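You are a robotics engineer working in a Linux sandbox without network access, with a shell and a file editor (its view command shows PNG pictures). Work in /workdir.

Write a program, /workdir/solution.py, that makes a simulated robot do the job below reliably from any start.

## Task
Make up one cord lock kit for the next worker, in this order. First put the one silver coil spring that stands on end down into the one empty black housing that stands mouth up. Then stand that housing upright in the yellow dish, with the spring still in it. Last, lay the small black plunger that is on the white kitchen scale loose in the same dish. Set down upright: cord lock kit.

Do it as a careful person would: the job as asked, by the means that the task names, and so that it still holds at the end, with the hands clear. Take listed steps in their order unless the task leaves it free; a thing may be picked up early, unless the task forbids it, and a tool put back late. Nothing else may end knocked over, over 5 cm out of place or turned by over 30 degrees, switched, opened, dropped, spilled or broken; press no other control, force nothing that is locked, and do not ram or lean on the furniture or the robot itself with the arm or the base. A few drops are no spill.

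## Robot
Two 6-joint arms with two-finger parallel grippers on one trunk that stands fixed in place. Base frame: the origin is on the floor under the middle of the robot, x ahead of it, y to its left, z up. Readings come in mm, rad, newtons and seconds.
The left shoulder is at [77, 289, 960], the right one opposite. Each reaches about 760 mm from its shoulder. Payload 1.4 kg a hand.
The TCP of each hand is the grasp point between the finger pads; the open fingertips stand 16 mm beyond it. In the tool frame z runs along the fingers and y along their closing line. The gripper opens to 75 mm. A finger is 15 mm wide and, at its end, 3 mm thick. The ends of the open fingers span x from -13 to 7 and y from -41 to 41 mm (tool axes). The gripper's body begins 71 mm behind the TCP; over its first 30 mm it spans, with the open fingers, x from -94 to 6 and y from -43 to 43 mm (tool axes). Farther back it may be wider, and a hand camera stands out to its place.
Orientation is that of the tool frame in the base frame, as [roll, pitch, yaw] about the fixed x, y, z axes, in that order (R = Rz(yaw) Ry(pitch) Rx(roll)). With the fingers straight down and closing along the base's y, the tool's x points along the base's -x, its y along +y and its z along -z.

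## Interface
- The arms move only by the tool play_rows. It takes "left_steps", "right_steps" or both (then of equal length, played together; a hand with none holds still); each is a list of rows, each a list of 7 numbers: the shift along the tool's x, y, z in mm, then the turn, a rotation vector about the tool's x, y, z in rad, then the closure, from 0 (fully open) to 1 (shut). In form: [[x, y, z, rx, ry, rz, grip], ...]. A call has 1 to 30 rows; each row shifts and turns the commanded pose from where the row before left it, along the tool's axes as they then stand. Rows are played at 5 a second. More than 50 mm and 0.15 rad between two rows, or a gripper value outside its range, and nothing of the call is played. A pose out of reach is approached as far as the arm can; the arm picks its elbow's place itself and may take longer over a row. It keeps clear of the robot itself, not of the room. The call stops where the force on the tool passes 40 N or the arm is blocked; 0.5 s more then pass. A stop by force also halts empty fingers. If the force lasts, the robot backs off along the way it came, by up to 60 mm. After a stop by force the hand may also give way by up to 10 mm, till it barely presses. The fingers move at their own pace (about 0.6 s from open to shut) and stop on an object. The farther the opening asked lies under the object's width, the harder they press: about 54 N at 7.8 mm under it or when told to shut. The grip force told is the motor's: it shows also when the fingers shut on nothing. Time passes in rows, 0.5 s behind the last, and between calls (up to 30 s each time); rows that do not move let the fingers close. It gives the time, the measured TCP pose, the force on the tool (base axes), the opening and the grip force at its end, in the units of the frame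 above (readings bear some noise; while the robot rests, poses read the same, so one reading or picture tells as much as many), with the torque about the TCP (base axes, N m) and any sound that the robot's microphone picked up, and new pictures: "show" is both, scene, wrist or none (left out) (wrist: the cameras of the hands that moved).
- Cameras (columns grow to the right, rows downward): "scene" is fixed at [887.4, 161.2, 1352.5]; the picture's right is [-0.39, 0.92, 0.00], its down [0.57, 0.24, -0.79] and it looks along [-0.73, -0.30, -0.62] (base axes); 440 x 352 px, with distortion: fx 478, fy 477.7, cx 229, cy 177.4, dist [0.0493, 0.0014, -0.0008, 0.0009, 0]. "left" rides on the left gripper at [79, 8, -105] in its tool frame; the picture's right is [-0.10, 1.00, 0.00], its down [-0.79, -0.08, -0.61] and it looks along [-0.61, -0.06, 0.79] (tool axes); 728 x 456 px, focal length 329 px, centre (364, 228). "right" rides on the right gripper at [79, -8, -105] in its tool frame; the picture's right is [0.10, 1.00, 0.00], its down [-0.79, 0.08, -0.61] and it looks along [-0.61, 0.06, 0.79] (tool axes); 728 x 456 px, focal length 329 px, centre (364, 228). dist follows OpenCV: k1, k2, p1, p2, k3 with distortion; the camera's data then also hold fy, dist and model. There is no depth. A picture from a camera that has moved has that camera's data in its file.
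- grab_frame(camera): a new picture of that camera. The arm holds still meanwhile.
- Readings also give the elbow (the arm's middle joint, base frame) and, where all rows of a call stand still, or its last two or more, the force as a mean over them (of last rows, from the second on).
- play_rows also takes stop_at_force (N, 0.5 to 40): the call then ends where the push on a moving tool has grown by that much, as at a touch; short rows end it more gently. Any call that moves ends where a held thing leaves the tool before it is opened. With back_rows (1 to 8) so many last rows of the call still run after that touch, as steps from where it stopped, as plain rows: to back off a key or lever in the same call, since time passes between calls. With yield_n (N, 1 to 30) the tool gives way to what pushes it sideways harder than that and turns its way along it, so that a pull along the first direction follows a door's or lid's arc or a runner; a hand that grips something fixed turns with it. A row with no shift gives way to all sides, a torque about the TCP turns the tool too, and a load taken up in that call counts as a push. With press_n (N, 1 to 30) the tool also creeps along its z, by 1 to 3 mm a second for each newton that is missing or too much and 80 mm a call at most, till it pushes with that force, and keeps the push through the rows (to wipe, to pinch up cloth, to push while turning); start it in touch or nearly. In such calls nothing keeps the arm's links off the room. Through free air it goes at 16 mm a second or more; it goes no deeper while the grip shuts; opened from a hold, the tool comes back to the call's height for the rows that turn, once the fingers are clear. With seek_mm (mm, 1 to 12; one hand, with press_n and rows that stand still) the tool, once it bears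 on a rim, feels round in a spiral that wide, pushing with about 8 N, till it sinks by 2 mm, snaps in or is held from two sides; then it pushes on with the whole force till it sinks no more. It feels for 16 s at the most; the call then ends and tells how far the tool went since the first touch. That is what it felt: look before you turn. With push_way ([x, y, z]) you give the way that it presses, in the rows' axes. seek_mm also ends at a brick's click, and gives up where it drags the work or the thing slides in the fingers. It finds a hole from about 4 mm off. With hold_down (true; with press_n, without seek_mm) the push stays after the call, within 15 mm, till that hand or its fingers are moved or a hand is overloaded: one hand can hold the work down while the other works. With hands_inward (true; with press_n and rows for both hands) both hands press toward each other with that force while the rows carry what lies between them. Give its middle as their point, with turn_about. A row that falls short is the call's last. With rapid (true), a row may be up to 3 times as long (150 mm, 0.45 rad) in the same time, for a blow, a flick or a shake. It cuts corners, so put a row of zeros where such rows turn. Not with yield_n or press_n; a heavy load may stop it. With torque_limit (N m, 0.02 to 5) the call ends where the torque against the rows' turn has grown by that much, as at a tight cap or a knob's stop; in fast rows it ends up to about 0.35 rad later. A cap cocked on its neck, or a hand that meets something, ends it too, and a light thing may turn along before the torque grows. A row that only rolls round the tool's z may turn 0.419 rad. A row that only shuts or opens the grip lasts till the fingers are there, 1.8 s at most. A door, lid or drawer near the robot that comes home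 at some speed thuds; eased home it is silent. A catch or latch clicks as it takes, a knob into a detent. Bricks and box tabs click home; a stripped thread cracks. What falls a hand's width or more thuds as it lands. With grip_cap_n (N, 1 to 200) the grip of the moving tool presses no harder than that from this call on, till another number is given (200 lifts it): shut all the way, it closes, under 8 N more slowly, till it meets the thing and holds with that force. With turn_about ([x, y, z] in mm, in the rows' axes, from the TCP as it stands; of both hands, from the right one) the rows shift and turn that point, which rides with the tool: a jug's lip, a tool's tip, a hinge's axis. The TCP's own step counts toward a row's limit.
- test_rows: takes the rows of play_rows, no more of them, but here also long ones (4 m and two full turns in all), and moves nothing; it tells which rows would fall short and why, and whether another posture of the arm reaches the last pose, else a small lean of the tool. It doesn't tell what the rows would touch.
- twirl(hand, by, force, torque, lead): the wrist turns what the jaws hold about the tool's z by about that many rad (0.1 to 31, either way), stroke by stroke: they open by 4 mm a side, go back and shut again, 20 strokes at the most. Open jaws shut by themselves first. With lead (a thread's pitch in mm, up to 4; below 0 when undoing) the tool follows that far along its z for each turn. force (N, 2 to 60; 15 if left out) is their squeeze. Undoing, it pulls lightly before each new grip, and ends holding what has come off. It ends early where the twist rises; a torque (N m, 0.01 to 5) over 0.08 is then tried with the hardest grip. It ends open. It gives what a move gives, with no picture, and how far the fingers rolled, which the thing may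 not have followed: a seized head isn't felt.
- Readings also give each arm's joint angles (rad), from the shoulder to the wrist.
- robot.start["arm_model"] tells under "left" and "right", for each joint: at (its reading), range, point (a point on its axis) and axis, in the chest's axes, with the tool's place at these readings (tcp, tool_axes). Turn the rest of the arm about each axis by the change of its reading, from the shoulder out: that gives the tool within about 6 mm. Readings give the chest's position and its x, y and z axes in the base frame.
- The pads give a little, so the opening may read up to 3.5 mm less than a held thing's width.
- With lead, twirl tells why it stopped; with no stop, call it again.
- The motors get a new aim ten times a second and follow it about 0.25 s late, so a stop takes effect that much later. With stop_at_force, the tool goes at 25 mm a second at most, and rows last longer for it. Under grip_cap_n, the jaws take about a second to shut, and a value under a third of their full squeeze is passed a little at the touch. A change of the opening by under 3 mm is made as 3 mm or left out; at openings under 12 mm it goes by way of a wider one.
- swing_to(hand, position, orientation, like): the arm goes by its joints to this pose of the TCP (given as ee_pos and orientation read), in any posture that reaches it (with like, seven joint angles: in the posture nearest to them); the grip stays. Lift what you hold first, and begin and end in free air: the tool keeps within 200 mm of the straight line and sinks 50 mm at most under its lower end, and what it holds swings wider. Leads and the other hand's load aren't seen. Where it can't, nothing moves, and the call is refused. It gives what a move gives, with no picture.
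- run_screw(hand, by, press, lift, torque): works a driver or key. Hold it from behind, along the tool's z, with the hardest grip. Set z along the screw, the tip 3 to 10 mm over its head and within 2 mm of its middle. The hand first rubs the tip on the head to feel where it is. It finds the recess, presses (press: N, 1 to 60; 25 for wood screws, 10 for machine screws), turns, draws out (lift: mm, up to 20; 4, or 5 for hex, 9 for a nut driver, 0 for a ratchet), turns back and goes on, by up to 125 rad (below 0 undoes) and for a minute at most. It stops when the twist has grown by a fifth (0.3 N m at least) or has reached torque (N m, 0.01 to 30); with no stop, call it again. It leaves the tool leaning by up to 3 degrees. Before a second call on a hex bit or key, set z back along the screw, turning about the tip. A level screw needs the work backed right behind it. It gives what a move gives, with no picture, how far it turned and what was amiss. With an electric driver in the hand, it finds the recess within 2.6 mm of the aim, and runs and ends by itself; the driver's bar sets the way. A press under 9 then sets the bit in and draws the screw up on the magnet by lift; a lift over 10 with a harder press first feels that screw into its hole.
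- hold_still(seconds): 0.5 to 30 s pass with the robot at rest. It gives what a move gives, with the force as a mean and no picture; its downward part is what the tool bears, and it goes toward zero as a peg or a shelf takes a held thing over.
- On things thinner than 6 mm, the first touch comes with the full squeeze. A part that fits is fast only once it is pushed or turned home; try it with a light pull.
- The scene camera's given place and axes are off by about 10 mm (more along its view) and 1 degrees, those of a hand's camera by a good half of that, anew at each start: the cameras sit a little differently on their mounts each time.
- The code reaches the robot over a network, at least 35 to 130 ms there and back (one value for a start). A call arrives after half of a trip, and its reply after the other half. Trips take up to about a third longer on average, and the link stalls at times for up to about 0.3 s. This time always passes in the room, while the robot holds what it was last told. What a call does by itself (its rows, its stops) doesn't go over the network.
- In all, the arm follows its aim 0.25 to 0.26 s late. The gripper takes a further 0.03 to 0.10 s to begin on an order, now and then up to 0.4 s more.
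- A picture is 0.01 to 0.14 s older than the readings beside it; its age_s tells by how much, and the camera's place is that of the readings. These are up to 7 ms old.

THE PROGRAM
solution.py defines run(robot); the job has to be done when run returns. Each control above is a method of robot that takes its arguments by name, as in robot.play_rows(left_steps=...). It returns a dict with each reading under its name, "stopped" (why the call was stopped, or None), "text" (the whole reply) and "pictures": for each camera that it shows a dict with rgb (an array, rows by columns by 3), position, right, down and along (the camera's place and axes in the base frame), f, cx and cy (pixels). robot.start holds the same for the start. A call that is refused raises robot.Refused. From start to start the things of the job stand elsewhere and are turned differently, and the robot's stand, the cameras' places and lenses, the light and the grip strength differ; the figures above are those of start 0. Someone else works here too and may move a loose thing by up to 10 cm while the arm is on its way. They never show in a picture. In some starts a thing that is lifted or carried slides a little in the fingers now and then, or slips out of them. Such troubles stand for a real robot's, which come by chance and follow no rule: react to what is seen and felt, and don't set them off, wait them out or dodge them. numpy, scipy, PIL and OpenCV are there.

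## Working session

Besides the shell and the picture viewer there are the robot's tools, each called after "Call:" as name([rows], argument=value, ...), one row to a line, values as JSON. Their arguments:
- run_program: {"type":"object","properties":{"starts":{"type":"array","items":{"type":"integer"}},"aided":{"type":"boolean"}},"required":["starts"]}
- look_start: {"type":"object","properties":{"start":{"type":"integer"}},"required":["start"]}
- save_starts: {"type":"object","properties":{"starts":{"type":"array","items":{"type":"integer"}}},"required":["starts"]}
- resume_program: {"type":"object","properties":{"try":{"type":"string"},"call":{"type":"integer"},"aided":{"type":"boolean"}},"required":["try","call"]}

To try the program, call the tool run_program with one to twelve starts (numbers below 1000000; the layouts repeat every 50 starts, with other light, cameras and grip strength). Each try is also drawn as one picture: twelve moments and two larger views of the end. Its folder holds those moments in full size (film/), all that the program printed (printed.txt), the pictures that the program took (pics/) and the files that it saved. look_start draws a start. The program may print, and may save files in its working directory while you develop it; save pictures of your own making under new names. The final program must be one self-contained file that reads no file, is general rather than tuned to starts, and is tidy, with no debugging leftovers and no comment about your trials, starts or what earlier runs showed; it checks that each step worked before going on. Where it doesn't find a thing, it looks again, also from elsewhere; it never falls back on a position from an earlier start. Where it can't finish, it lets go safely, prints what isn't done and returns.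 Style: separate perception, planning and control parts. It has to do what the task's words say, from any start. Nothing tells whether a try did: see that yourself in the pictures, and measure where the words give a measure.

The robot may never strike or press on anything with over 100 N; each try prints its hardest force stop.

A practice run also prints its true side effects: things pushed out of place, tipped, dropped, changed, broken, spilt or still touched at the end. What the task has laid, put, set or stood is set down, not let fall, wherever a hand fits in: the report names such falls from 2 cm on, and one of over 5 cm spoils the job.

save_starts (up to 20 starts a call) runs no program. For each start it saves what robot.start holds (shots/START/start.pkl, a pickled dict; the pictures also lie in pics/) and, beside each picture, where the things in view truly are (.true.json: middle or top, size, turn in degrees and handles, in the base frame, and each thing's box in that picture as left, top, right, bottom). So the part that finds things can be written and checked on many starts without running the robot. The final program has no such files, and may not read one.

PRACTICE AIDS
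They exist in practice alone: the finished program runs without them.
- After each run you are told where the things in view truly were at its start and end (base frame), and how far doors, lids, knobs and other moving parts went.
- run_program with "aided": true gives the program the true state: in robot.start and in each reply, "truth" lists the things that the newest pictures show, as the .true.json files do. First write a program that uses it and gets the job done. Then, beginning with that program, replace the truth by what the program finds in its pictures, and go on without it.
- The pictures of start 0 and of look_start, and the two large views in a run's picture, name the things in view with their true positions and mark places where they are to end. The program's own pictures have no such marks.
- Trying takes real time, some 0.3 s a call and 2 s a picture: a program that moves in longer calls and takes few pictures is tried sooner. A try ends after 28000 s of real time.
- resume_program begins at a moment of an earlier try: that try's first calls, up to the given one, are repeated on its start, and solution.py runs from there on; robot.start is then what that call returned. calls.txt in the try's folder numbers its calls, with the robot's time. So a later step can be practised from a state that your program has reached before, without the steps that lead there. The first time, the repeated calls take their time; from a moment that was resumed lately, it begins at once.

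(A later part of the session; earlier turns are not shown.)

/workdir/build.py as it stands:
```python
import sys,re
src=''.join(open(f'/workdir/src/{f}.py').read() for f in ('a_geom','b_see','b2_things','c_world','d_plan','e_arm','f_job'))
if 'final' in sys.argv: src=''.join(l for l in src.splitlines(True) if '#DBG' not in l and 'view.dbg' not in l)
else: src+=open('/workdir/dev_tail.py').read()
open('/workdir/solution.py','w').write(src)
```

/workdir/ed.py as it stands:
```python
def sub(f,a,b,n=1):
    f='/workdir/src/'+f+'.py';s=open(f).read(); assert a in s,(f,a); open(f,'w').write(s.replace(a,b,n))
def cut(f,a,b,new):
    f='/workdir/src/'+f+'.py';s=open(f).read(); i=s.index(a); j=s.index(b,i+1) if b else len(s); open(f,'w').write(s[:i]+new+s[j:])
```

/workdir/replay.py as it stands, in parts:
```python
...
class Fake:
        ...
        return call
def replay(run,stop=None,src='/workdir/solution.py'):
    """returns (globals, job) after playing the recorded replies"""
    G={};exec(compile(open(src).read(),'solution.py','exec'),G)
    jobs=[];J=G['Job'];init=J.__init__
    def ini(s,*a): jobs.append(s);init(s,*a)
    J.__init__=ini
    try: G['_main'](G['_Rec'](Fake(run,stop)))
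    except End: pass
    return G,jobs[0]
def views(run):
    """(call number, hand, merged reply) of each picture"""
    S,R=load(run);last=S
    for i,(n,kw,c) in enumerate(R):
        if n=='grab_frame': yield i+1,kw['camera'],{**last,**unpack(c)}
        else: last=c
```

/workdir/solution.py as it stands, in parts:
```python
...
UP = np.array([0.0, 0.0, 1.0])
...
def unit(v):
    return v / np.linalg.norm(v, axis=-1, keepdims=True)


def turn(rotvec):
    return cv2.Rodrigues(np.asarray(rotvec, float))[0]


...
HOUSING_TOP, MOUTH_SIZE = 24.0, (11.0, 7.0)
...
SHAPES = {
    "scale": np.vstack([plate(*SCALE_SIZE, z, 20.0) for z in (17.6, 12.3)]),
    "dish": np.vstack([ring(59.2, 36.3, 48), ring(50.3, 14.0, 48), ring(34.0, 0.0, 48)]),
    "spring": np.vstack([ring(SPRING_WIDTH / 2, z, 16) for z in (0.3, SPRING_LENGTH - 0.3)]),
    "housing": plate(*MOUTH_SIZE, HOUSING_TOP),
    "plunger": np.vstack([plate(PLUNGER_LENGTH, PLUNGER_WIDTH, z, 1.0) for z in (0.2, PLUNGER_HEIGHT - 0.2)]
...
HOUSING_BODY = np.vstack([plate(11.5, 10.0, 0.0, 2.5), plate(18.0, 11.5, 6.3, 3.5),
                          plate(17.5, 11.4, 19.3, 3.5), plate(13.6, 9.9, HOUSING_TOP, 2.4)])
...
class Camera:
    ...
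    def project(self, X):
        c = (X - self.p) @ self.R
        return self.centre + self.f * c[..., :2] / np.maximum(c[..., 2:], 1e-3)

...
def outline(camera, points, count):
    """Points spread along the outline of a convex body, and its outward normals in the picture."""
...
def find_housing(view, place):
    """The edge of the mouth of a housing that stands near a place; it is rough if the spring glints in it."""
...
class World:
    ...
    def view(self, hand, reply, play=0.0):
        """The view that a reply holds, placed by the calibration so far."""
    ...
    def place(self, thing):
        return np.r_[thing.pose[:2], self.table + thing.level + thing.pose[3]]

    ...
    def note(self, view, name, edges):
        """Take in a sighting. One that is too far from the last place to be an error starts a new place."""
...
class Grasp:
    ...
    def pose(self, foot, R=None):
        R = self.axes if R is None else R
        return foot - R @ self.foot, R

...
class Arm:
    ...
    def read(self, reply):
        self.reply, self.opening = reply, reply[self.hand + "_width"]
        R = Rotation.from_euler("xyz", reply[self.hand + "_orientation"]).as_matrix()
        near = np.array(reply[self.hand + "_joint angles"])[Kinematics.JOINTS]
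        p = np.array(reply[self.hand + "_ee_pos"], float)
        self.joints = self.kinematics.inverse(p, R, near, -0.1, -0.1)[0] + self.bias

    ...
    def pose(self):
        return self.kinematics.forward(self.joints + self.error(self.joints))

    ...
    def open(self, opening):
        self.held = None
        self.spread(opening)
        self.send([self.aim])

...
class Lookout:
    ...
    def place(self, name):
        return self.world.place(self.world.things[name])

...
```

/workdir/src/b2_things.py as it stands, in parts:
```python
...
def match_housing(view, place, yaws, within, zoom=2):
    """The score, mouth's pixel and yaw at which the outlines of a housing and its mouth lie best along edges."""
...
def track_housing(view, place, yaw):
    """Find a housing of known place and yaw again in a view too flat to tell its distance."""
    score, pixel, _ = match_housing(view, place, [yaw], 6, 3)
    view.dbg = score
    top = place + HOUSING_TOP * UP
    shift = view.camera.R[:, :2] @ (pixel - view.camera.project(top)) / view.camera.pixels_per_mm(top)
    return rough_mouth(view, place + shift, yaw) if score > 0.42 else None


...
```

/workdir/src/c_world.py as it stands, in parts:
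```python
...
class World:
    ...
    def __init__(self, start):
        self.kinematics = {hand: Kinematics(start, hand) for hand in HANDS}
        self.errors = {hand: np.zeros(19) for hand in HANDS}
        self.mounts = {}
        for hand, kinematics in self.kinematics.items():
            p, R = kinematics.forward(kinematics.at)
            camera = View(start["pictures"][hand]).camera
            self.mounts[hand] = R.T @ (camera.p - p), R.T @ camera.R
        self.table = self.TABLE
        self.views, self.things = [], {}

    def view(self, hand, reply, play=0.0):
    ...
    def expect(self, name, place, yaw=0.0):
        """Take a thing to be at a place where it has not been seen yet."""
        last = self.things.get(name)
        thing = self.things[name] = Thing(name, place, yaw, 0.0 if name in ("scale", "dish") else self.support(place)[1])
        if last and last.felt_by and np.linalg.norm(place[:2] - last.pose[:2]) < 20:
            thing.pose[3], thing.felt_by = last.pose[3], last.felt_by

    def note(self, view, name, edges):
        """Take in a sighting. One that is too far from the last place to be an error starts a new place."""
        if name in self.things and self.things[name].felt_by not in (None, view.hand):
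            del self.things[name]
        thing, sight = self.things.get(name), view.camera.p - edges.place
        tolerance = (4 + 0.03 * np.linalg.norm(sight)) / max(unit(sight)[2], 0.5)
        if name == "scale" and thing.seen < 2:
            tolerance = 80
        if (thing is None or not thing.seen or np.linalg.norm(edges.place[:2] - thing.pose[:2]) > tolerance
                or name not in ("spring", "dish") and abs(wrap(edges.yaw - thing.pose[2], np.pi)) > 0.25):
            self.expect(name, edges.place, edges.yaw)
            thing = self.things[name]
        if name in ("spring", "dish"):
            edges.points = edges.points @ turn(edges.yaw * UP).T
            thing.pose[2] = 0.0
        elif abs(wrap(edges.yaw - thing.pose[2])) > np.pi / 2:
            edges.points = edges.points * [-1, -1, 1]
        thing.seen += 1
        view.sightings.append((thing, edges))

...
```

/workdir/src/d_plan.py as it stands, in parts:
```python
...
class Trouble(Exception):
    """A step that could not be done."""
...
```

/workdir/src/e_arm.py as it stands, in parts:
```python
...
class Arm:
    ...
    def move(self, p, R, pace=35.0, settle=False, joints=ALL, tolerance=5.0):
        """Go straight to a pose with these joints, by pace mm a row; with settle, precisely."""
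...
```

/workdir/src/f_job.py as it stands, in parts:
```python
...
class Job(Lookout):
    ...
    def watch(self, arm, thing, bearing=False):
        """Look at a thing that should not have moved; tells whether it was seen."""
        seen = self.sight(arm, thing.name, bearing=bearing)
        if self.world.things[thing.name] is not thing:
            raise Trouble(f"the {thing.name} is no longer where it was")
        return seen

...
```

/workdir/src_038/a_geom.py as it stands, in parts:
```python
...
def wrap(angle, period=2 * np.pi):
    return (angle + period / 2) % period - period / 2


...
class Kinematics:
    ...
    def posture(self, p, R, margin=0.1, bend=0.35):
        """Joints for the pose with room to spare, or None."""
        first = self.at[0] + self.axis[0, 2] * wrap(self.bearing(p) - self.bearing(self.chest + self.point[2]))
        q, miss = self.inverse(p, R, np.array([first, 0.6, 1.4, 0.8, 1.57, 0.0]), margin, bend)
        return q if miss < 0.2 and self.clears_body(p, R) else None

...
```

View /workdir/m.png

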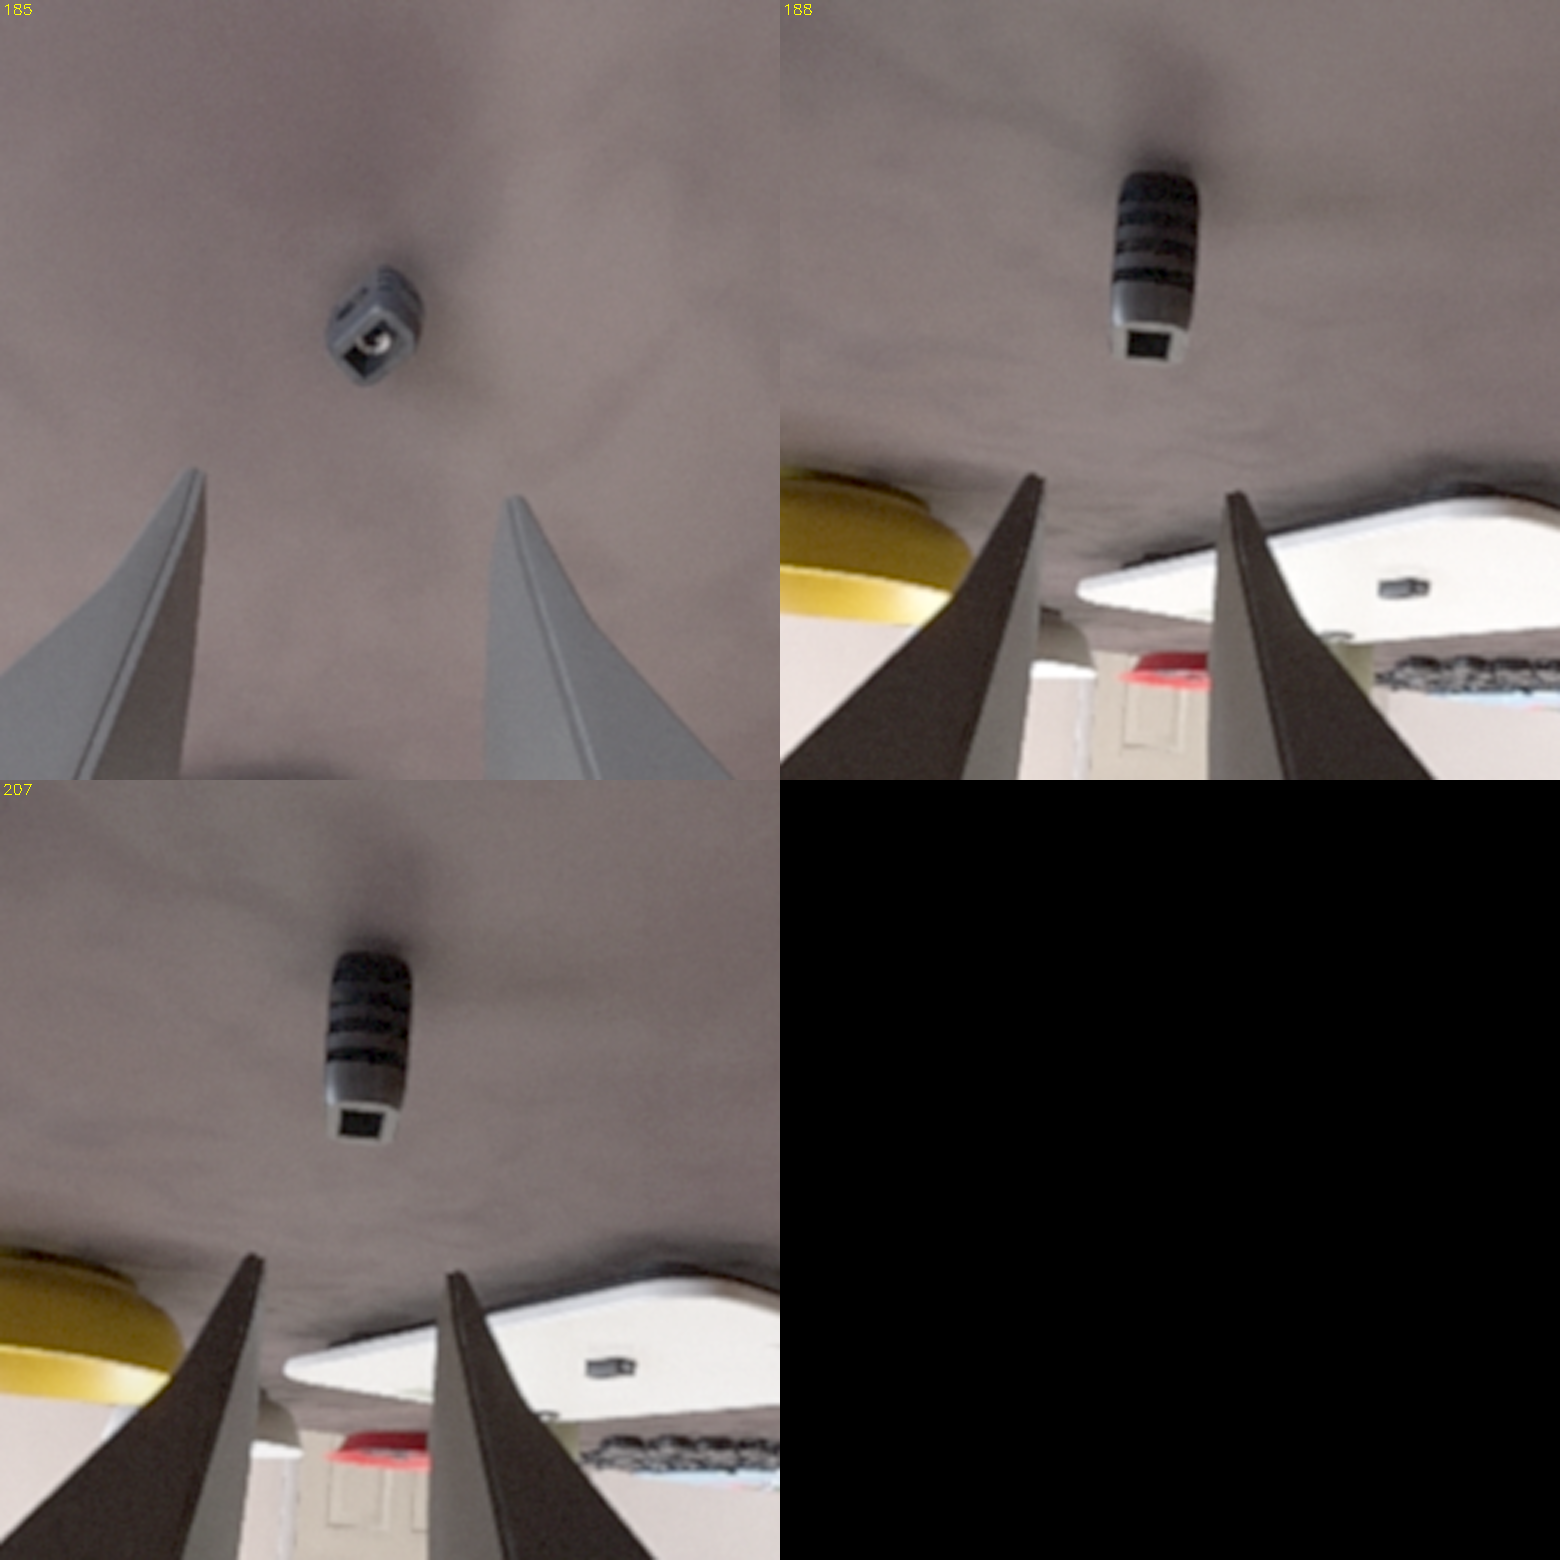

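```bash
cd /workdir && cat > t80.py <<'EOF'
from replay import *
run=sys.argv[1]; n=int(sys.argv[2])
G,job=replay(run,n-1,run+'/solution.py')
globals().update({k:v for k,v in G.items() if not k.startswith('__')})
w=job.world; arm=job.arms[job.active]
r=[r for i,h,r in views(run) if i==n][0]
v=w.view(arm.hand,r,arm.play)
th=w.things['housing']; place=w.place(th)
print('place',place,'seen',th.seen,th.felt_by,'flat',unit(v.camera.p-place-HOUSING_TOP*UP)[2],'dist',np.linalg.norm(v.camera.p-place-HOUSING_TOP*UP))
print('errors',w.errors[arm.hand]*np.r_[[1e3]*12,[1]*3,[1e3]*3,1],'table',w.table)
print('joints',np.degrees(v.joints),'torque',v.torque)
for x in w.views: print(np.degrees(x.joints),x.torque,x.play*1e3,[t.name for t,_ in x.sightings])
e=find_housing(v,place); print(e.place-place)
im=cv2.resize(v.rgb[:,:,::-1].astype(np.uint8),None,fx=4,fy=4,interpolation=cv2.INTER_CUBIC)
for pl,c in((place,(0,0,255)),(e.place,(0,255,0))):
    for sh in (HOUSING_BODY,SHAPES['housing']):
        for u in v.camera.project(outline(v.camera,pl+sh@turn(th.pose[2]*UP).T,60)[0]): cv2.circle(im,tuple((u*4).astype(int)),1,c,-1)
cv2.imwrite('m.png',im[100:900,1100:1900])
EOF
python t80.py runs/040_start214 188
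```

```text
Traceback (most recent call last):
  File "/workdir/t80.py", line 6, in <module>
    r=[r for i,h,r in views(run) if i==n][0]
                      ~~~~~^^^^^
  File "/workdir/replay.py", line 27, in views
    S,R=load(run);last=S
        ~~~~^^^^^
  File "/workdir/replay.py", line 3, in load
    S,R=pickle.load(open(run+'/rec.pkl','rb'))
                         ~~~^~~~~~~~~~~
TypeError: unsupported operand type(s) for +: 'function' and 'str'
```

View /workdir/m.png

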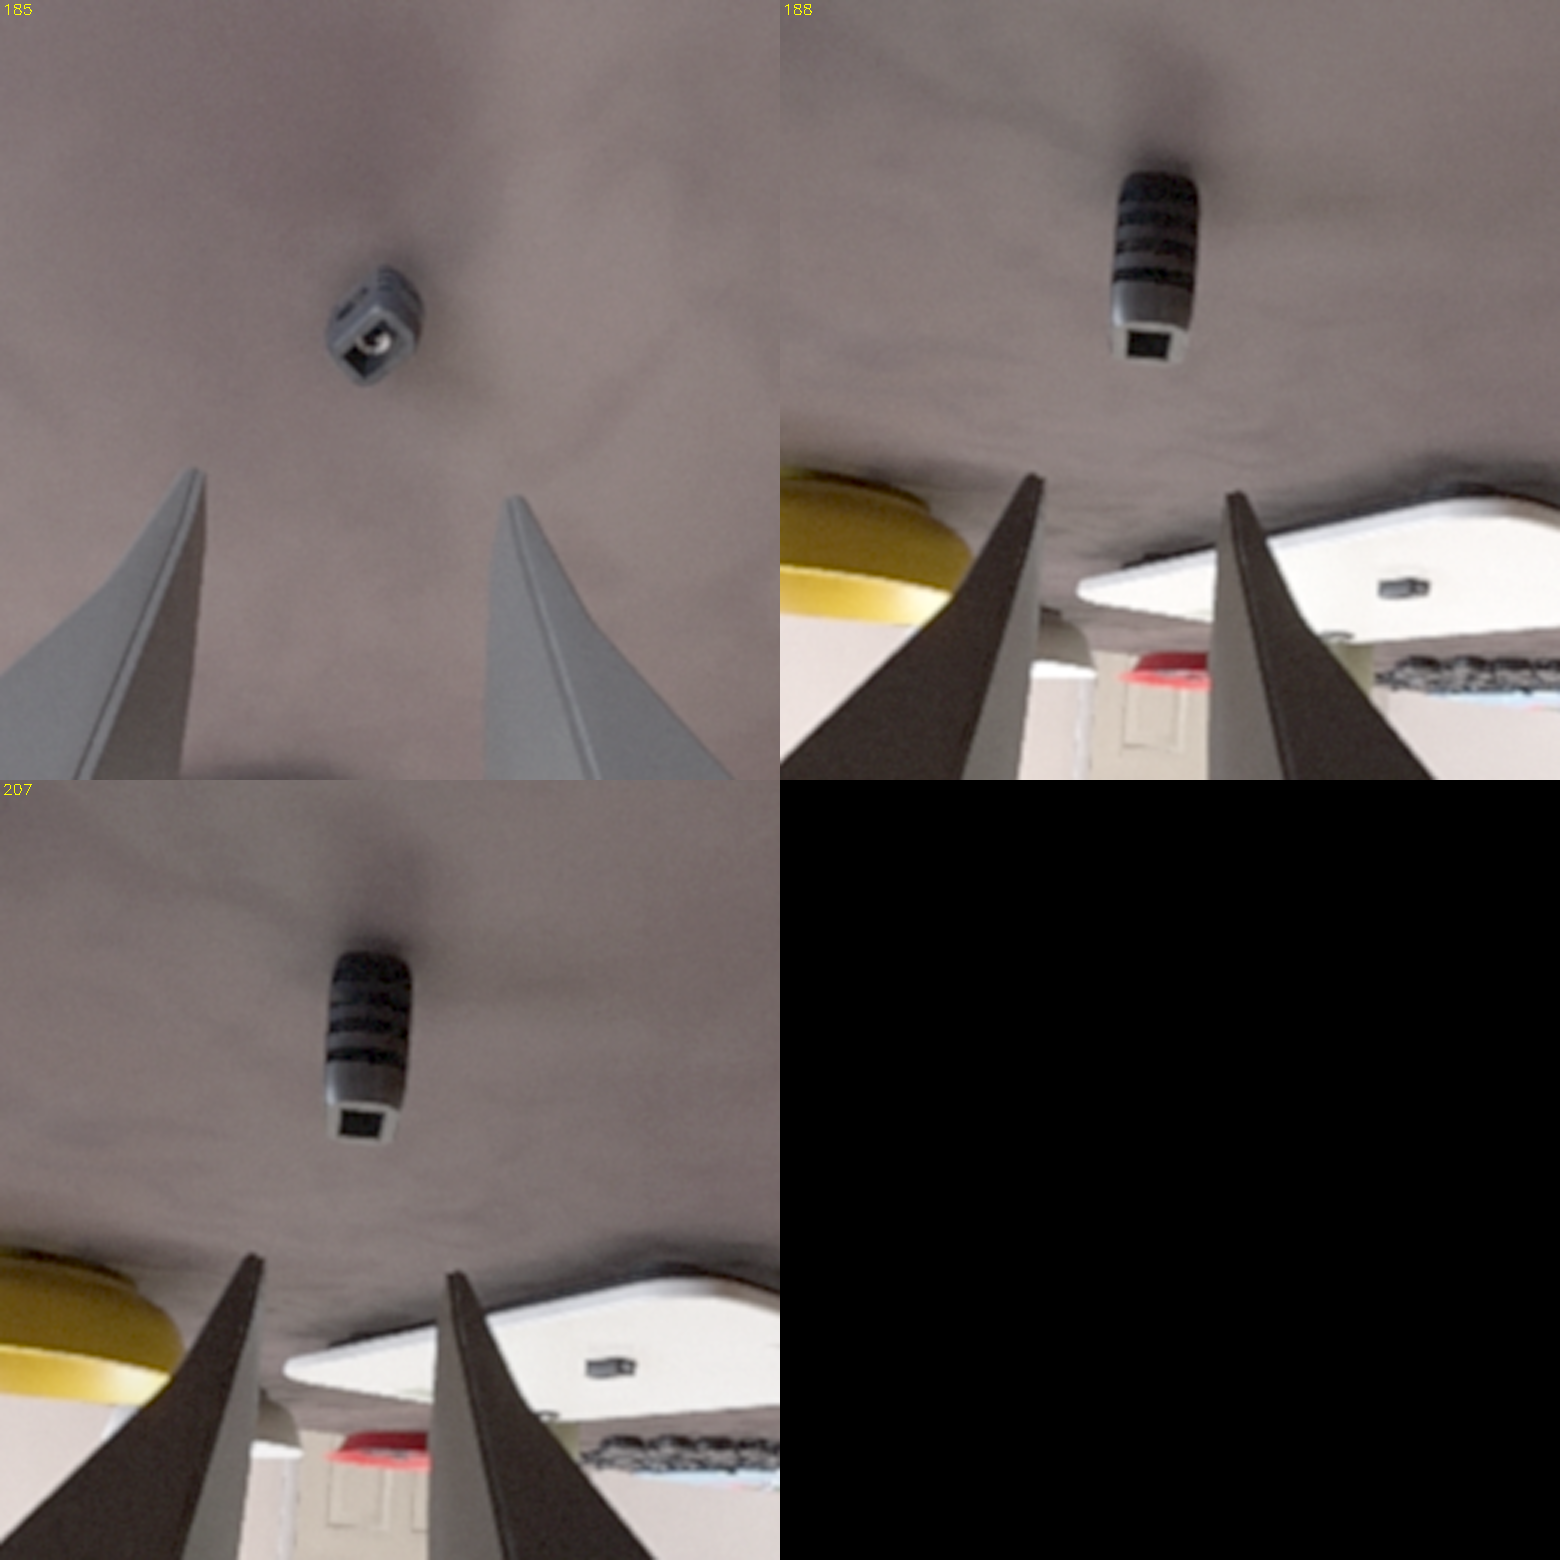

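```bash
cd /workdir && sed -i "s/if not k.startswith('__')}/if not k.startswith('__') and k!='run'}/" t80.py && python t80.py runs/040_start214 188
```

```text
place [438.9 -63.4 748.2] seen 13 right flat 0.4297424531459464 dist 140.4640667222202
errors [ -2.5  -7.5  -4.7  44.8  10.0 -24.1   0.0   1.9  -0.5 -21.0 -26.4   0.0  -7.2   4.4   4.6 -10.4  -5.7  -4.7   0.1] table 749.3585812673633
joints [ 32.6  24.5 126.3 -17.3  90.9   2.8] torque [ 0.0  8.2  4.7  1.3 -0.0 -0.0]
[38.7 49.6 40.3 74.2 89.4 -1.7] [ 0.0 11.8  5.4  0.5  0.0 -0.0] [-0.8 -1.4 -1.1 -1.6  0.3  0.6] ['scale']
[48.3 55.8 34.1 71.0 99.3 29.5] [ 0.0 12.5  5.5  0.6 -0.0 -0.0] [ 0.3 -0.5 -0.5 -1.1  0.9 -0.4] ['scale']
[ 56.5  57.8  47.7  52.9 116.5  38.8] [ 0.0 12.9  5.7  0.7 -0.2  0.0] [ 0.2  0.2  0.0 -0.2 -0.8 -0.2] ['scale']
[32.1 51.0 55.8 47.4 73.8 -5.6] [ 0.0 12.4  5.8  0.8  0.2 -0.0] [ 0.8 -0.1  0.1  0.2  0.9 -0.6] ['scale']
[ 31.4  56.4  42.4  58.1  77.0 -27.4] [ 0.0 12.8  5.8  0.7  0.1 -0.0] [ 2.6 -1.3 -0.9 -0.8 -0.3  0.0] ['scale']
[ 32.0  54.6  47.3  55.6  77.9 -24.5] [ 0.0 12.6  5.8  0.7  0.1 -0.0] [-2.5  0.1 -0.1 -0.2  1.3  0.4] ['scale']
[ 47.4  51.6  62.8  35.0 104.5   8.0] [ 0.0 12.5  5.9  0.9 -0.1  0.0] [-0.6  0.7  0.9  1.6 -0.2 -1.0] ['scale']
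[26.5 39.8 70.3 67.7 89.4  1.3] [ 0.0 10.5  5.1  0.1  0.0 -0.0] [ 0.7 -0.3 -0.4 -0.6 -0.5  0.2] ['housing']
[ 35.6  53.6  57.0  66.8  88.9 -34.7] [ 0.0 11.9  5.2  0.1 -0.1  0.0] [-0.9  0.0  0.0 -0.1  0.3 -0.1] ['housing']
[28.2 53.2 58.2 66.6 89.3 37.7] [ 0.0 11.9  5.1  0.1  0.1 -0.0] [ 1.2 -0.2 -0.3 -0.5 -0.4  0.1] ['housing']
[13.8 36.6 74.8 66.8 89.7  1.4] [ 0.0 10.1  5.1  0.1  0.0 -0.0] [ 1.8 -0.5 -0.6 -1.0 -1.0  0.2] ['spring']
[ 22.1  44.0  74.5  59.5  89.2 -34.6] [ 0.0 10.9  5.0  0.1 -0.1  0.0] [-2.3  0.1  0.1  0.0  0.9 -0.1] ['spring']
[14.1 43.8 75.2 59.1 88.9 37.3] [ 0.0 10.8  5.0  0.1  0.1 -0.0] [ 2.2  0.6  0.7  1.2 -0.1 -0.0] ['spring']
[ 34.6  54.4  61.9  61.3  89.2 -25.7] [ 0.0 11.9  5.1  0.1 -0.1  0.0] [-1.8  0.2  0.1  0.1  0.5 -0.1] ['housing']
[ 34.9  55.9  63.2  58.6  89.2 -25.6] [ 0.0 12.0  5.0  0.1 -0.1  0.0] [-0.4  0.2  0.1  0.2  0.1  0.3] ['housing']
[ 34.7  56.7  64.1  56.6  89.3 -25.7] [ 0.0 12.0  5.0  0.1 -0.1  0.0] [ 1.1  0.5  0.5  0.6 -0.3  0.1] ['housing']
[ 34.7  57.7  65.4  54.3  89.3 -25.9] [ 0.0 12.0  4.9  0.1 -0.1  0.0] [ 0.1  0.2  0.2  0.2  0.0 -0.0] ['housing']
[ 34.6  57.6  64.9  54.8  89.2 -25.9] [ 0.0 12.0  4.9  0.1 -0.1  0.0] [-0.1  0.0 -0.0 -0.0  0.1 -0.1] ['housing']
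[31.7 48.7 54.1 74.4 89.4  1.0] [ 0.0 11.5  5.2  0.1  0.0 -0.0] [ 3.2 -0.3 -0.3 -0.6 -1.3  0.1] ['housing']
[ 35.4  53.8  57.4  66.4  89.4 -35.0] [ 0.0 11.9  5.1  0.1 -0.1  0.0] [-2.2  0.5  0.5  0.7  0.6  0.0] ['housing']
[28.3 53.5 57.4 66.4 89.6 37.9] [ 0.0 11.9  5.2  0.1  0.1 -0.0] [ 3.0  0.2  0.2  0.3 -1.0  0.2] ['housing']
[31.8 56.4 58.3 62.8 89.4  1.4] [ 0.0 12.1  5.1  0.1  0.0 -0.0] [-2.6 -0.1 -0.2 -0.2  0.8 -0.2] ['housing']
[32.1 57.8 60.1 59.5 89.4  1.8] [ 0.0 12.1  5.0  0.1  0.0 -0.0] [-0.5  0.3  0.2  0.3  0.0  0.3] ['housing']
[32.1 60.5 62.0 54.6 89.3  1.7] [ 0.0 12.2  4.9  0.1  0.0 -0.0] [0.3 0.1 0.4 0.8 0.0 0.0] ['housing']
[18.1 46.8 76.0 54.1 89.6  1.6] [ 0.0 11.0  4.9  0.1  0.0 -0.0] [-1.0  0.1  0.1  0.2  0.2 -0.1] ['spring']
[18.3 48.9 77.3 51.2 89.3  1.5] [ 0.0 11.1  4.8  0.1  0.0 -0.0] [-0.3  0.4  0.5  0.8 -0.1 -0.0] ['spring']
[18.3 49.7 78.5 48.6 89.5  1.5] [ 0.0 11.1  4.7  0.1  0.0 -0.0] [0.0 0.1 0.3 0.5 0.0 0.0] ['spring']
[18.3 51.4 79.8 45.5 89.3  1.3] [ 0.0 11.2  4.6  0.1  0.0 -0.0] [-0.4 -0.0 -0.3 -0.6  0.3 -0.0] ['spring']
[18.3 50.7 78.7 47.6 89.4  1.4] [ 0.0 11.2  4.7  0.1  0.0 -0.0] [-0.0 -0.3 -0.3 -0.2  0.1 -0.0] ['spring']
[32.0 56.1 57.2 63.5 89.3  1.9] [ 0.0 12.1  5.1  0.1  0.0 -0.0] [-1.0 -0.1 -0.1 -0.1  0.2  0.1] ['housing']
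[32.1 56.7 58.4 61.8 89.4  1.8] [ 0.0 12.1  5.1  0.1  0.0 -0.0] [-0.6  0.1  0.1  0.1  0.2 -0.0] ['housing']
[32.0 57.3 58.9 60.7 89.4  1.7] [ 0.0 12.1  5.1  0.1  0.0 -0.0] [ 1.0  0.4  0.5  0.6 -0.3  0.1] ['housing']
[32.0 57.3 59.2 60.7 89.4  1.3] [ 0.0 12.1  5.0  0.1  0.0 -0.0] [ 0.7  0.5  0.5  0.6 -0.2  0.1] ['housing']
[32.1 55.5 57.4 63.3 89.5  1.4] [ 0.0 12.1  5.1  0.1  0.0 -0.0] [-0.1  0.1  0.0  0.1  0.1 -0.1] ['housing']
[32.1 56.7 58.4 61.6 89.5  1.7] [ 0.0 12.1  5.1  0.1  0.0 -0.0] [ 0.5 -0.0 -0.0 -0.0 -0.1 -0.1] ['housing']
[32.0 57.0 58.8 60.9 89.4  1.6] [ 0.0 12.1  5.1  0.1  0.0 -0.0] [-0.4 -0.3 -0.3 -0.4  0.1 -0.1] ['housing']
[32.0 57.4 59.3 60.5 89.3  1.6] [ 0.0 12.1  5.0  0.1  0.0 -0.0] [-0.3 -0.1 -0.1 -0.2  0.1 -0.0] ['housing']
[32.0 57.0 59.4 60.4 89.4  1.5] [ 0.0 12.1  5.1  0.1  0.0 -0.0] [-0.5 -0.3 -0.3 -0.3  0.2 -0.1] ['housing']
[32.1 56.9 59.2 60.7 89.4  1.9] [ 0.0 12.1  5.1  0.1  0.0 -0.0] [-0.9 -0.5 -0.5 -0.6  0.3 -0.2] ['housing']
[32.0 55.9 57.5 63.3 89.5  1.7] [ 0.0 12.1  5.1  0.1  0.0 -0.0] [ 0.7  0.1  0.1  0.1 -0.2 -0.0] ['housing']
[32.0 56.3 58.3 61.8 89.4  1.9] [ 0.0 12.1  5.1  0.1  0.0 -0.0] [-0.1  0.1  0.1  0.1  0.1 -0.1] ['housing']
[32.0 56.9 59.9 60.1 89.4  1.9] [ 0.0 12.1  5.0  0.1  0.0 -0.0] [ 0.0 -0.2 -0.2 -0.2  0.0 -0.0] ['housing']
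[32.1 56.9 59.0 60.8 89.4  1.3] [ 0.0 12.1  5.1  0.1  0.0 -0.0] [-0.5 -0.3 -0.3 -0.4  0.2 -0.1] ['housing']
[32.1 55.4 58.1 62.9 89.3  1.2] [ 0.0 12.1  5.1  0.1  0.0 -0.0] [ 0.2 -1.2 -1.4 -1.9 -0.0 -0.0] ['housing']
[ 38.0  45.4  78.7  52.9  89.1 -82.5] [ 0.0 11.0  5.0  0.2 -0.1  0.0] [-1.7 -0.1 -0.3 -0.7  0.5 -0.2] ['housing']
[ 38.0  46.7  79.1  51.3  89.1 -82.3] [ 0.0 11.1  4.9  0.2 -0.1  0.0] [-0.2 -0.1 -0.2 -0.3  0.1 -0.1] ['housing']
[ 38.1  47.9  80.3  49.0  89.2 -82.1] [ 0.0 11.1  4.8  0.2 -0.1  0.0] [-3.9  0.2 -0.2 -0.6  0.9 -0.2] ['housing']
[ 38.1  47.9  80.2  49.2  89.2 -82.2] [ 0.0 11.1  4.8  0.2 -0.1  0.0] [-0.5 -0.1 -0.2 -0.4  0.1 -0.1] ['housing']
[ 37.9  48.0  79.7  49.3  89.2 -82.1] [ 0.0 11.1  4.9  0.2 -0.1  0.0] [ 1.4 -0.2 -0.3 -0.3 -0.3 -0.0] ['housing']
[31.8 54.1 53.2 69.5 89.2  1.3] [ 0.0 12.0  5.2  0.1  0.0 -0.0] [ 3.7 -0.0 -0.0 -0.1 -1.3  0.2] ['housing']
[ 35.5  53.2  57.7  65.8  89.2 -35.2] [ 0.0 11.9  5.2  0.1 -0.1  0.0] [-1.1  0.7  0.9  1.4  0.2  0.2] ['housing']
[32.0 58.0 45.5 69.1 89.7  2.6] [ 0.0 12.4  5.3  0.2  0.0 -0.0] [ 4.3  0.6  0.7  1.3 -1.5  0.5] ['housing']
[22.7 50.8 45.6 49.2 89.4  0.8] [ 0.0 12.5  6.0  1.0  0.0 -0.0] [ 2.1  0.6  0.6  1.0 -0.7  0.0] ['dish']
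[ 17.9  56.2  38.7  51.6  81.2 -12.1] [ 0.0 13.0  6.0  1.0  0.1 -0.0] [ 1.8 -0.3 -0.2 -0.3 -0.6  0.0] ['dish']
[ 27.2  59.6  57.8  28.2  91.8 -84.7] [ 0.0 13.3  6.0  1.1 -0.1  0.1] [-2.4  0.1  0.1  0.1  0.4  0.1] ['dish']
[ 27.6  62.1  54.9  28.0  91.8 -84.4] [ 0.0 13.5  6.0  1.1 -0.1  0.1] [-1.4  0.2  0.1  0.0  0.2  0.0] ['dish']
[22.2 52.4 46.0 51.3 89.1  1.1] [ 0.0 12.6  5.9  0.9  0.0 -0.0] [-0.2  0.1  0.1  0.2  0.1 -0.0] ['dish']
[ 18.1  50.3  47.6  53.2  82.4 -12.6] [ 0.0 12.4  5.9  0.8  0.1 -0.0] [-0.2 -0.1 -0.1 -0.1  0.1 -0.0] ['dish']
[32.1 55.1 50.6 71.3 89.5  1.5] [ 0.0 12.1  5.2  0.1  0.0 -0.0] [-0.1 -0.4 -0.5 -0.8  0.0 -0.0] ['housing']
[ 35.8  54.1  55.9  67.2  89.7 -35.0] [ 0.0 12.0  5.2  0.1 -0.1  0.0] [-0.3  0.8  1.0  1.7 -0.1  0.3] ['housing']
[21.9 52.9 44.4 51.8 89.4  1.2] [ 0.0 12.6  5.9  0.9  0.0 -0.0] [ 0.8 -0.4 -0.3 -0.5 -0.3  0.0] ['dish']
[ 18.1  50.2  48.3  53.2  82.1 -12.6] [ 0.0 12.3  5.9  0.8  0.1 -0.0] [-0.4 -0.0 -0.0 -0.0  0.1 -0.0] ['dish']
[32.1 54.9 50.5 71.4 89.5  1.3] [ 0.0 12.1  5.2  0.1  0.0 -0.0] [-0.6 -0.4 -0.5 -0.8  0.2 -0.0] ['housing']
[ 35.7  53.8  56.5  66.7  89.7 -35.2] [ 0.0 12.0  5.2  0.1 -0.1  0.0] [-1.3  1.0  1.2  2.0  0.2  0.3] ['housing']
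[15.9  9.9 -0.0]
```

View /workdir/m.png

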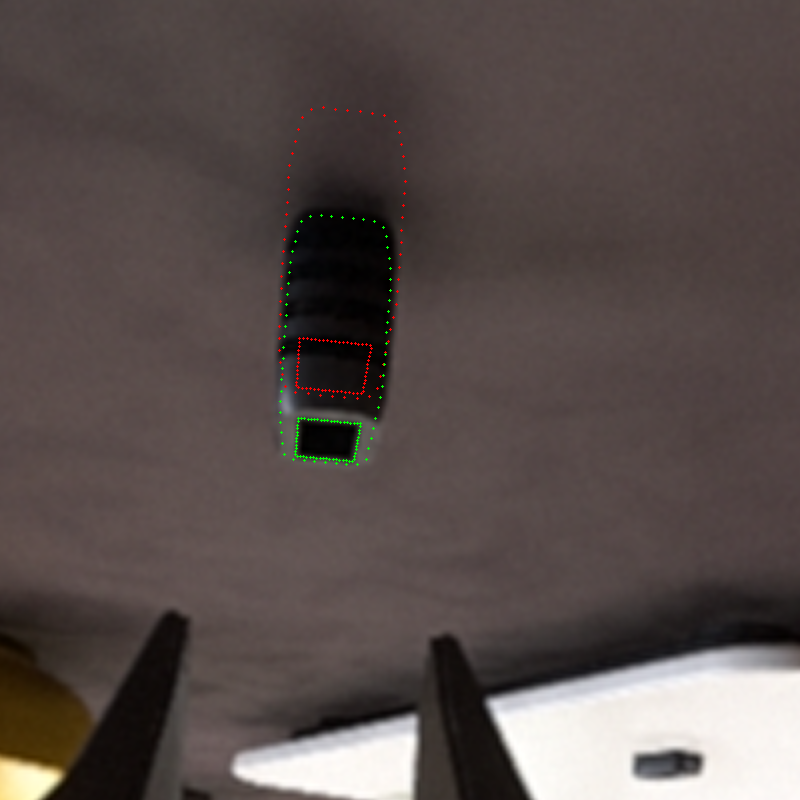

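```bash
cd /workdir && cat > t81.py <<'EOF'
from replay import *
import sys
def go(rn):
    G={};exec(compile(open(rn+'/solution.py').read(),'solution.py','exec'),G)
    W=G['World'];note=W.note;out=[]
    def n2(s,view,name,edges):
        th=s.things.get(name)
        if th is not None and th.seen:
            sight=view.camera.p-edges.place
            d=np.linalg.norm(edges.place[:2]-th.pose[:2])
            tol=(4+0.03*np.linalg.norm(sight))/max(G['unit'](sight)[2],0.5)
            nov=min([np.linalg.norm(view.joints-v.joints) for v in s.views if v.hand==view.hand and v.sightings],default=9)
            nov2=min([np.linalg.norm((view.joints-v.joints)[:5]) for v in s.views if v.hand==view.hand and any(t is th for t,_ in v.sightings)],default=9)
            out.append((rn,len(G['_REC']),name,d,tol,nov,nov2,G['unit'](sight)[2],np.linalg.norm(sight)))
        note(s,view,name,edges)
    W.note=n2
    try: G['_main'](G['_Rec'](Fake(rn)))
    except End: pass
    return out
if __name__=='__main__':
    from multiprocessing import Pool
    import glob
    runs=sorted(glob.glob('runs/039_*')+glob.glob('runs/040_*'))
    with Pool(2) as p: res=sum(p.map(go,runs,1),[])
    pickle.dump(res,open('nov.pkl','wb'))
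    for r in res:
        if r[3]>0.55*r[4] and r[2]!='scale': print(r[0][5:],r[1],r[2],' '.join('%.2f'%x for x in r[3:]))
    print(len(res))
EOF
OMP_NUM_THREADS=1 OPENBLAS_NUM_THREADS=1 timeout 570 python t81.py 2>&1 | tail -70
```

```text
222 the grip did not get the plunger right
257 the grip did not get the plunger right
188 the housing is no longer where it was
207 the housing is no longer where it was
226 the housing is no longer where it was
245 the housing is no longer where it was
264 the housing is no longer where it was
283 the housing is no longer where it was
302 the housing is no longer where it was
321 the housing is no longer where it was
Not done: the housing is no longer where it was
040_start214 188 housing 18.72 18.04 1.47 1.47 0.50 168.23
040_start214 192 housing 22.98 10.88 0.06 2.06 0.96 212.98
040_start214 207 housing 18.60 18.09 0.02 1.98 0.50 168.24
040_start214 211 housing 21.57 10.92 0.03 2.03 0.95 213.72
040_start214 226 housing 19.36 18.14 0.03 1.97 0.49 168.96
040_start214 230 housing 22.67 10.86 0.00 2.06 0.96 212.66
040_start214 245 housing 20.40 18.26 0.01 1.97 0.50 170.92
040_start214 249 housing 23.23 10.84 0.01 2.06 0.96 212.33
040_start214 264 housing 21.69 18.28 0.01 1.98 0.49 171.30
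040_start214 268 housing 24.30 10.83 0.01 2.07 0.96 212.53
040_start214 283 housing 22.94 18.41 0.01 1.97 0.49 173.42
040_start214 287 housing 24.76 10.82 0.01 2.05 0.96 211.84
040_start214 302 housing 22.27 18.26 0.01 1.98 0.49 170.92
040_start214 306 housing 25.14 10.79 0.04 2.11 0.96 212.01
040_start214 321 housing 23.57 18.36 0.01 1.96 0.48 172.74
040_start216 236 plunger 30.09 19.40 0.21 9.00 0.68 308.73
040_start222 212 plunger 12.07 15.61 0.33 9.00 0.74 250.47
040_start227 159 housing 13.41 17.47 1.54 1.34 0.53 173.71
040_start228 210 plunger 26.45 15.03 0.20 9.00 0.78 256.91
040_start228 239 dish 22.10 13.03 0.82 9.00 0.68 161.85
040_start228 251 housing 17.07 11.41 0.41 9.00 0.94 222.65
1415
```

```bash
cd /workdir && cat > p4.py <<'EOF'
from ed import *
cut('c_world', '    def note(self, view, name, edges):', '        if name in ("spring", "dish"):\n            edges.points', '''    def tolerance(self, view, thing, place):
        """How far from its place a thing may show without having moved: more from afar and from a new posture."""
        sight = view.camera.p - place
        known = [v.joints for v in self.views if v.hand == view.hand and thing in dict(v.sightings)]
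        novelty = min((np.linalg.norm((view.joints - q)[:5]) for q in known), default=0.0)
        if thing.name == "scale" and thing.seen < 2:
            return 80.0
        return (4 + 0.03 * np.linalg.norm(sight) + (4 + 4 * self.false_alarms) * novelty) / max(unit(sight)[2], 0.5)

    def note(self, view, name, edges):
        """Take in a sighting. One that is too far from the last place to be an error starts a new place."""
        if name in self.things and self.things[name].felt_by not in (None, view.hand):
            del self.things[name]
        thing = self.things.get(name)
        if (thing is None or not thing.seen
                or np.linalg.norm(edges.place[:2] - thing.pose[:2]) > self.tolerance(view, thing, edges.place)
                or name not in ("spring", "dish") and abs(wrap(edges.yaw - thing.pose[2], np.pi)) > 0.25):
            self.expect(name, edges.place, edges.yaw)
            thing = self.things[name]
''')
sub('c_world', '        self.views, self.things = [], {}\n', '        self.views, self.things, self.alarms = [], {}, 0\n')
sub('c_world', '(4 + 4 * self.false_alarms) * novelty', '4 * (1 + self.alarms) * novelty')
sub('c_world', '''"""How far from its place a thing may show without having moved: more from afar and from a new posture."""
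        sight = view.camera.p - place
        known = [v.joints for v in self.views if v.hand == view.hand and thing in dict(v.sightings)]
        novelty = min((np.linalg.norm((view.joints - q)[:5]) for q in known), default=0.0)
        if thing.name == "scale" and thing.seen < 2:
            return 80.0
''', '''"""How far from its place a thing may show without having moved.

        That is more from afar and from a new posture, the more so the more often things have seemed to move.
        """
        if thing.name == "scale" and thing.seen < 2:
            return 80.0
        sight = view.camera.p - place
        known = [v.joints for v in self.views if v.hand == view.hand and thing in dict(v.sightings)]
        novelty = min((np.linalg.norm((view.joints - q)[:5]) for q in known), default=0.0)
''')
sub('f_job', '''        if self.world.things[thing.name] is not thing:
            raise Trouble(f"the {thing.name} is no longer where it was")''', '''        if self.world.things[thing.name] is not thing:
            self.world.alarms += 1
            raise Trouble(f"the {thing.name} is no longer where it was")''')
sub('b2_things', 'match_housing(view, place, [yaw], 6, 3)', 'match_housing(view, place, [yaw], 9, 3)')
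EOF
python p4.py && python build.py && python -c "import solution"; grep -n "" runs/040_start214/calls.txt | sed -n '173,176p' | cut -c1-150
```

```text
173:173 382.7 s grab_frame
174:174 385.3 s play_rows
175:175 385.4 s grab_frame
176:176 388.6 s play_rows
```

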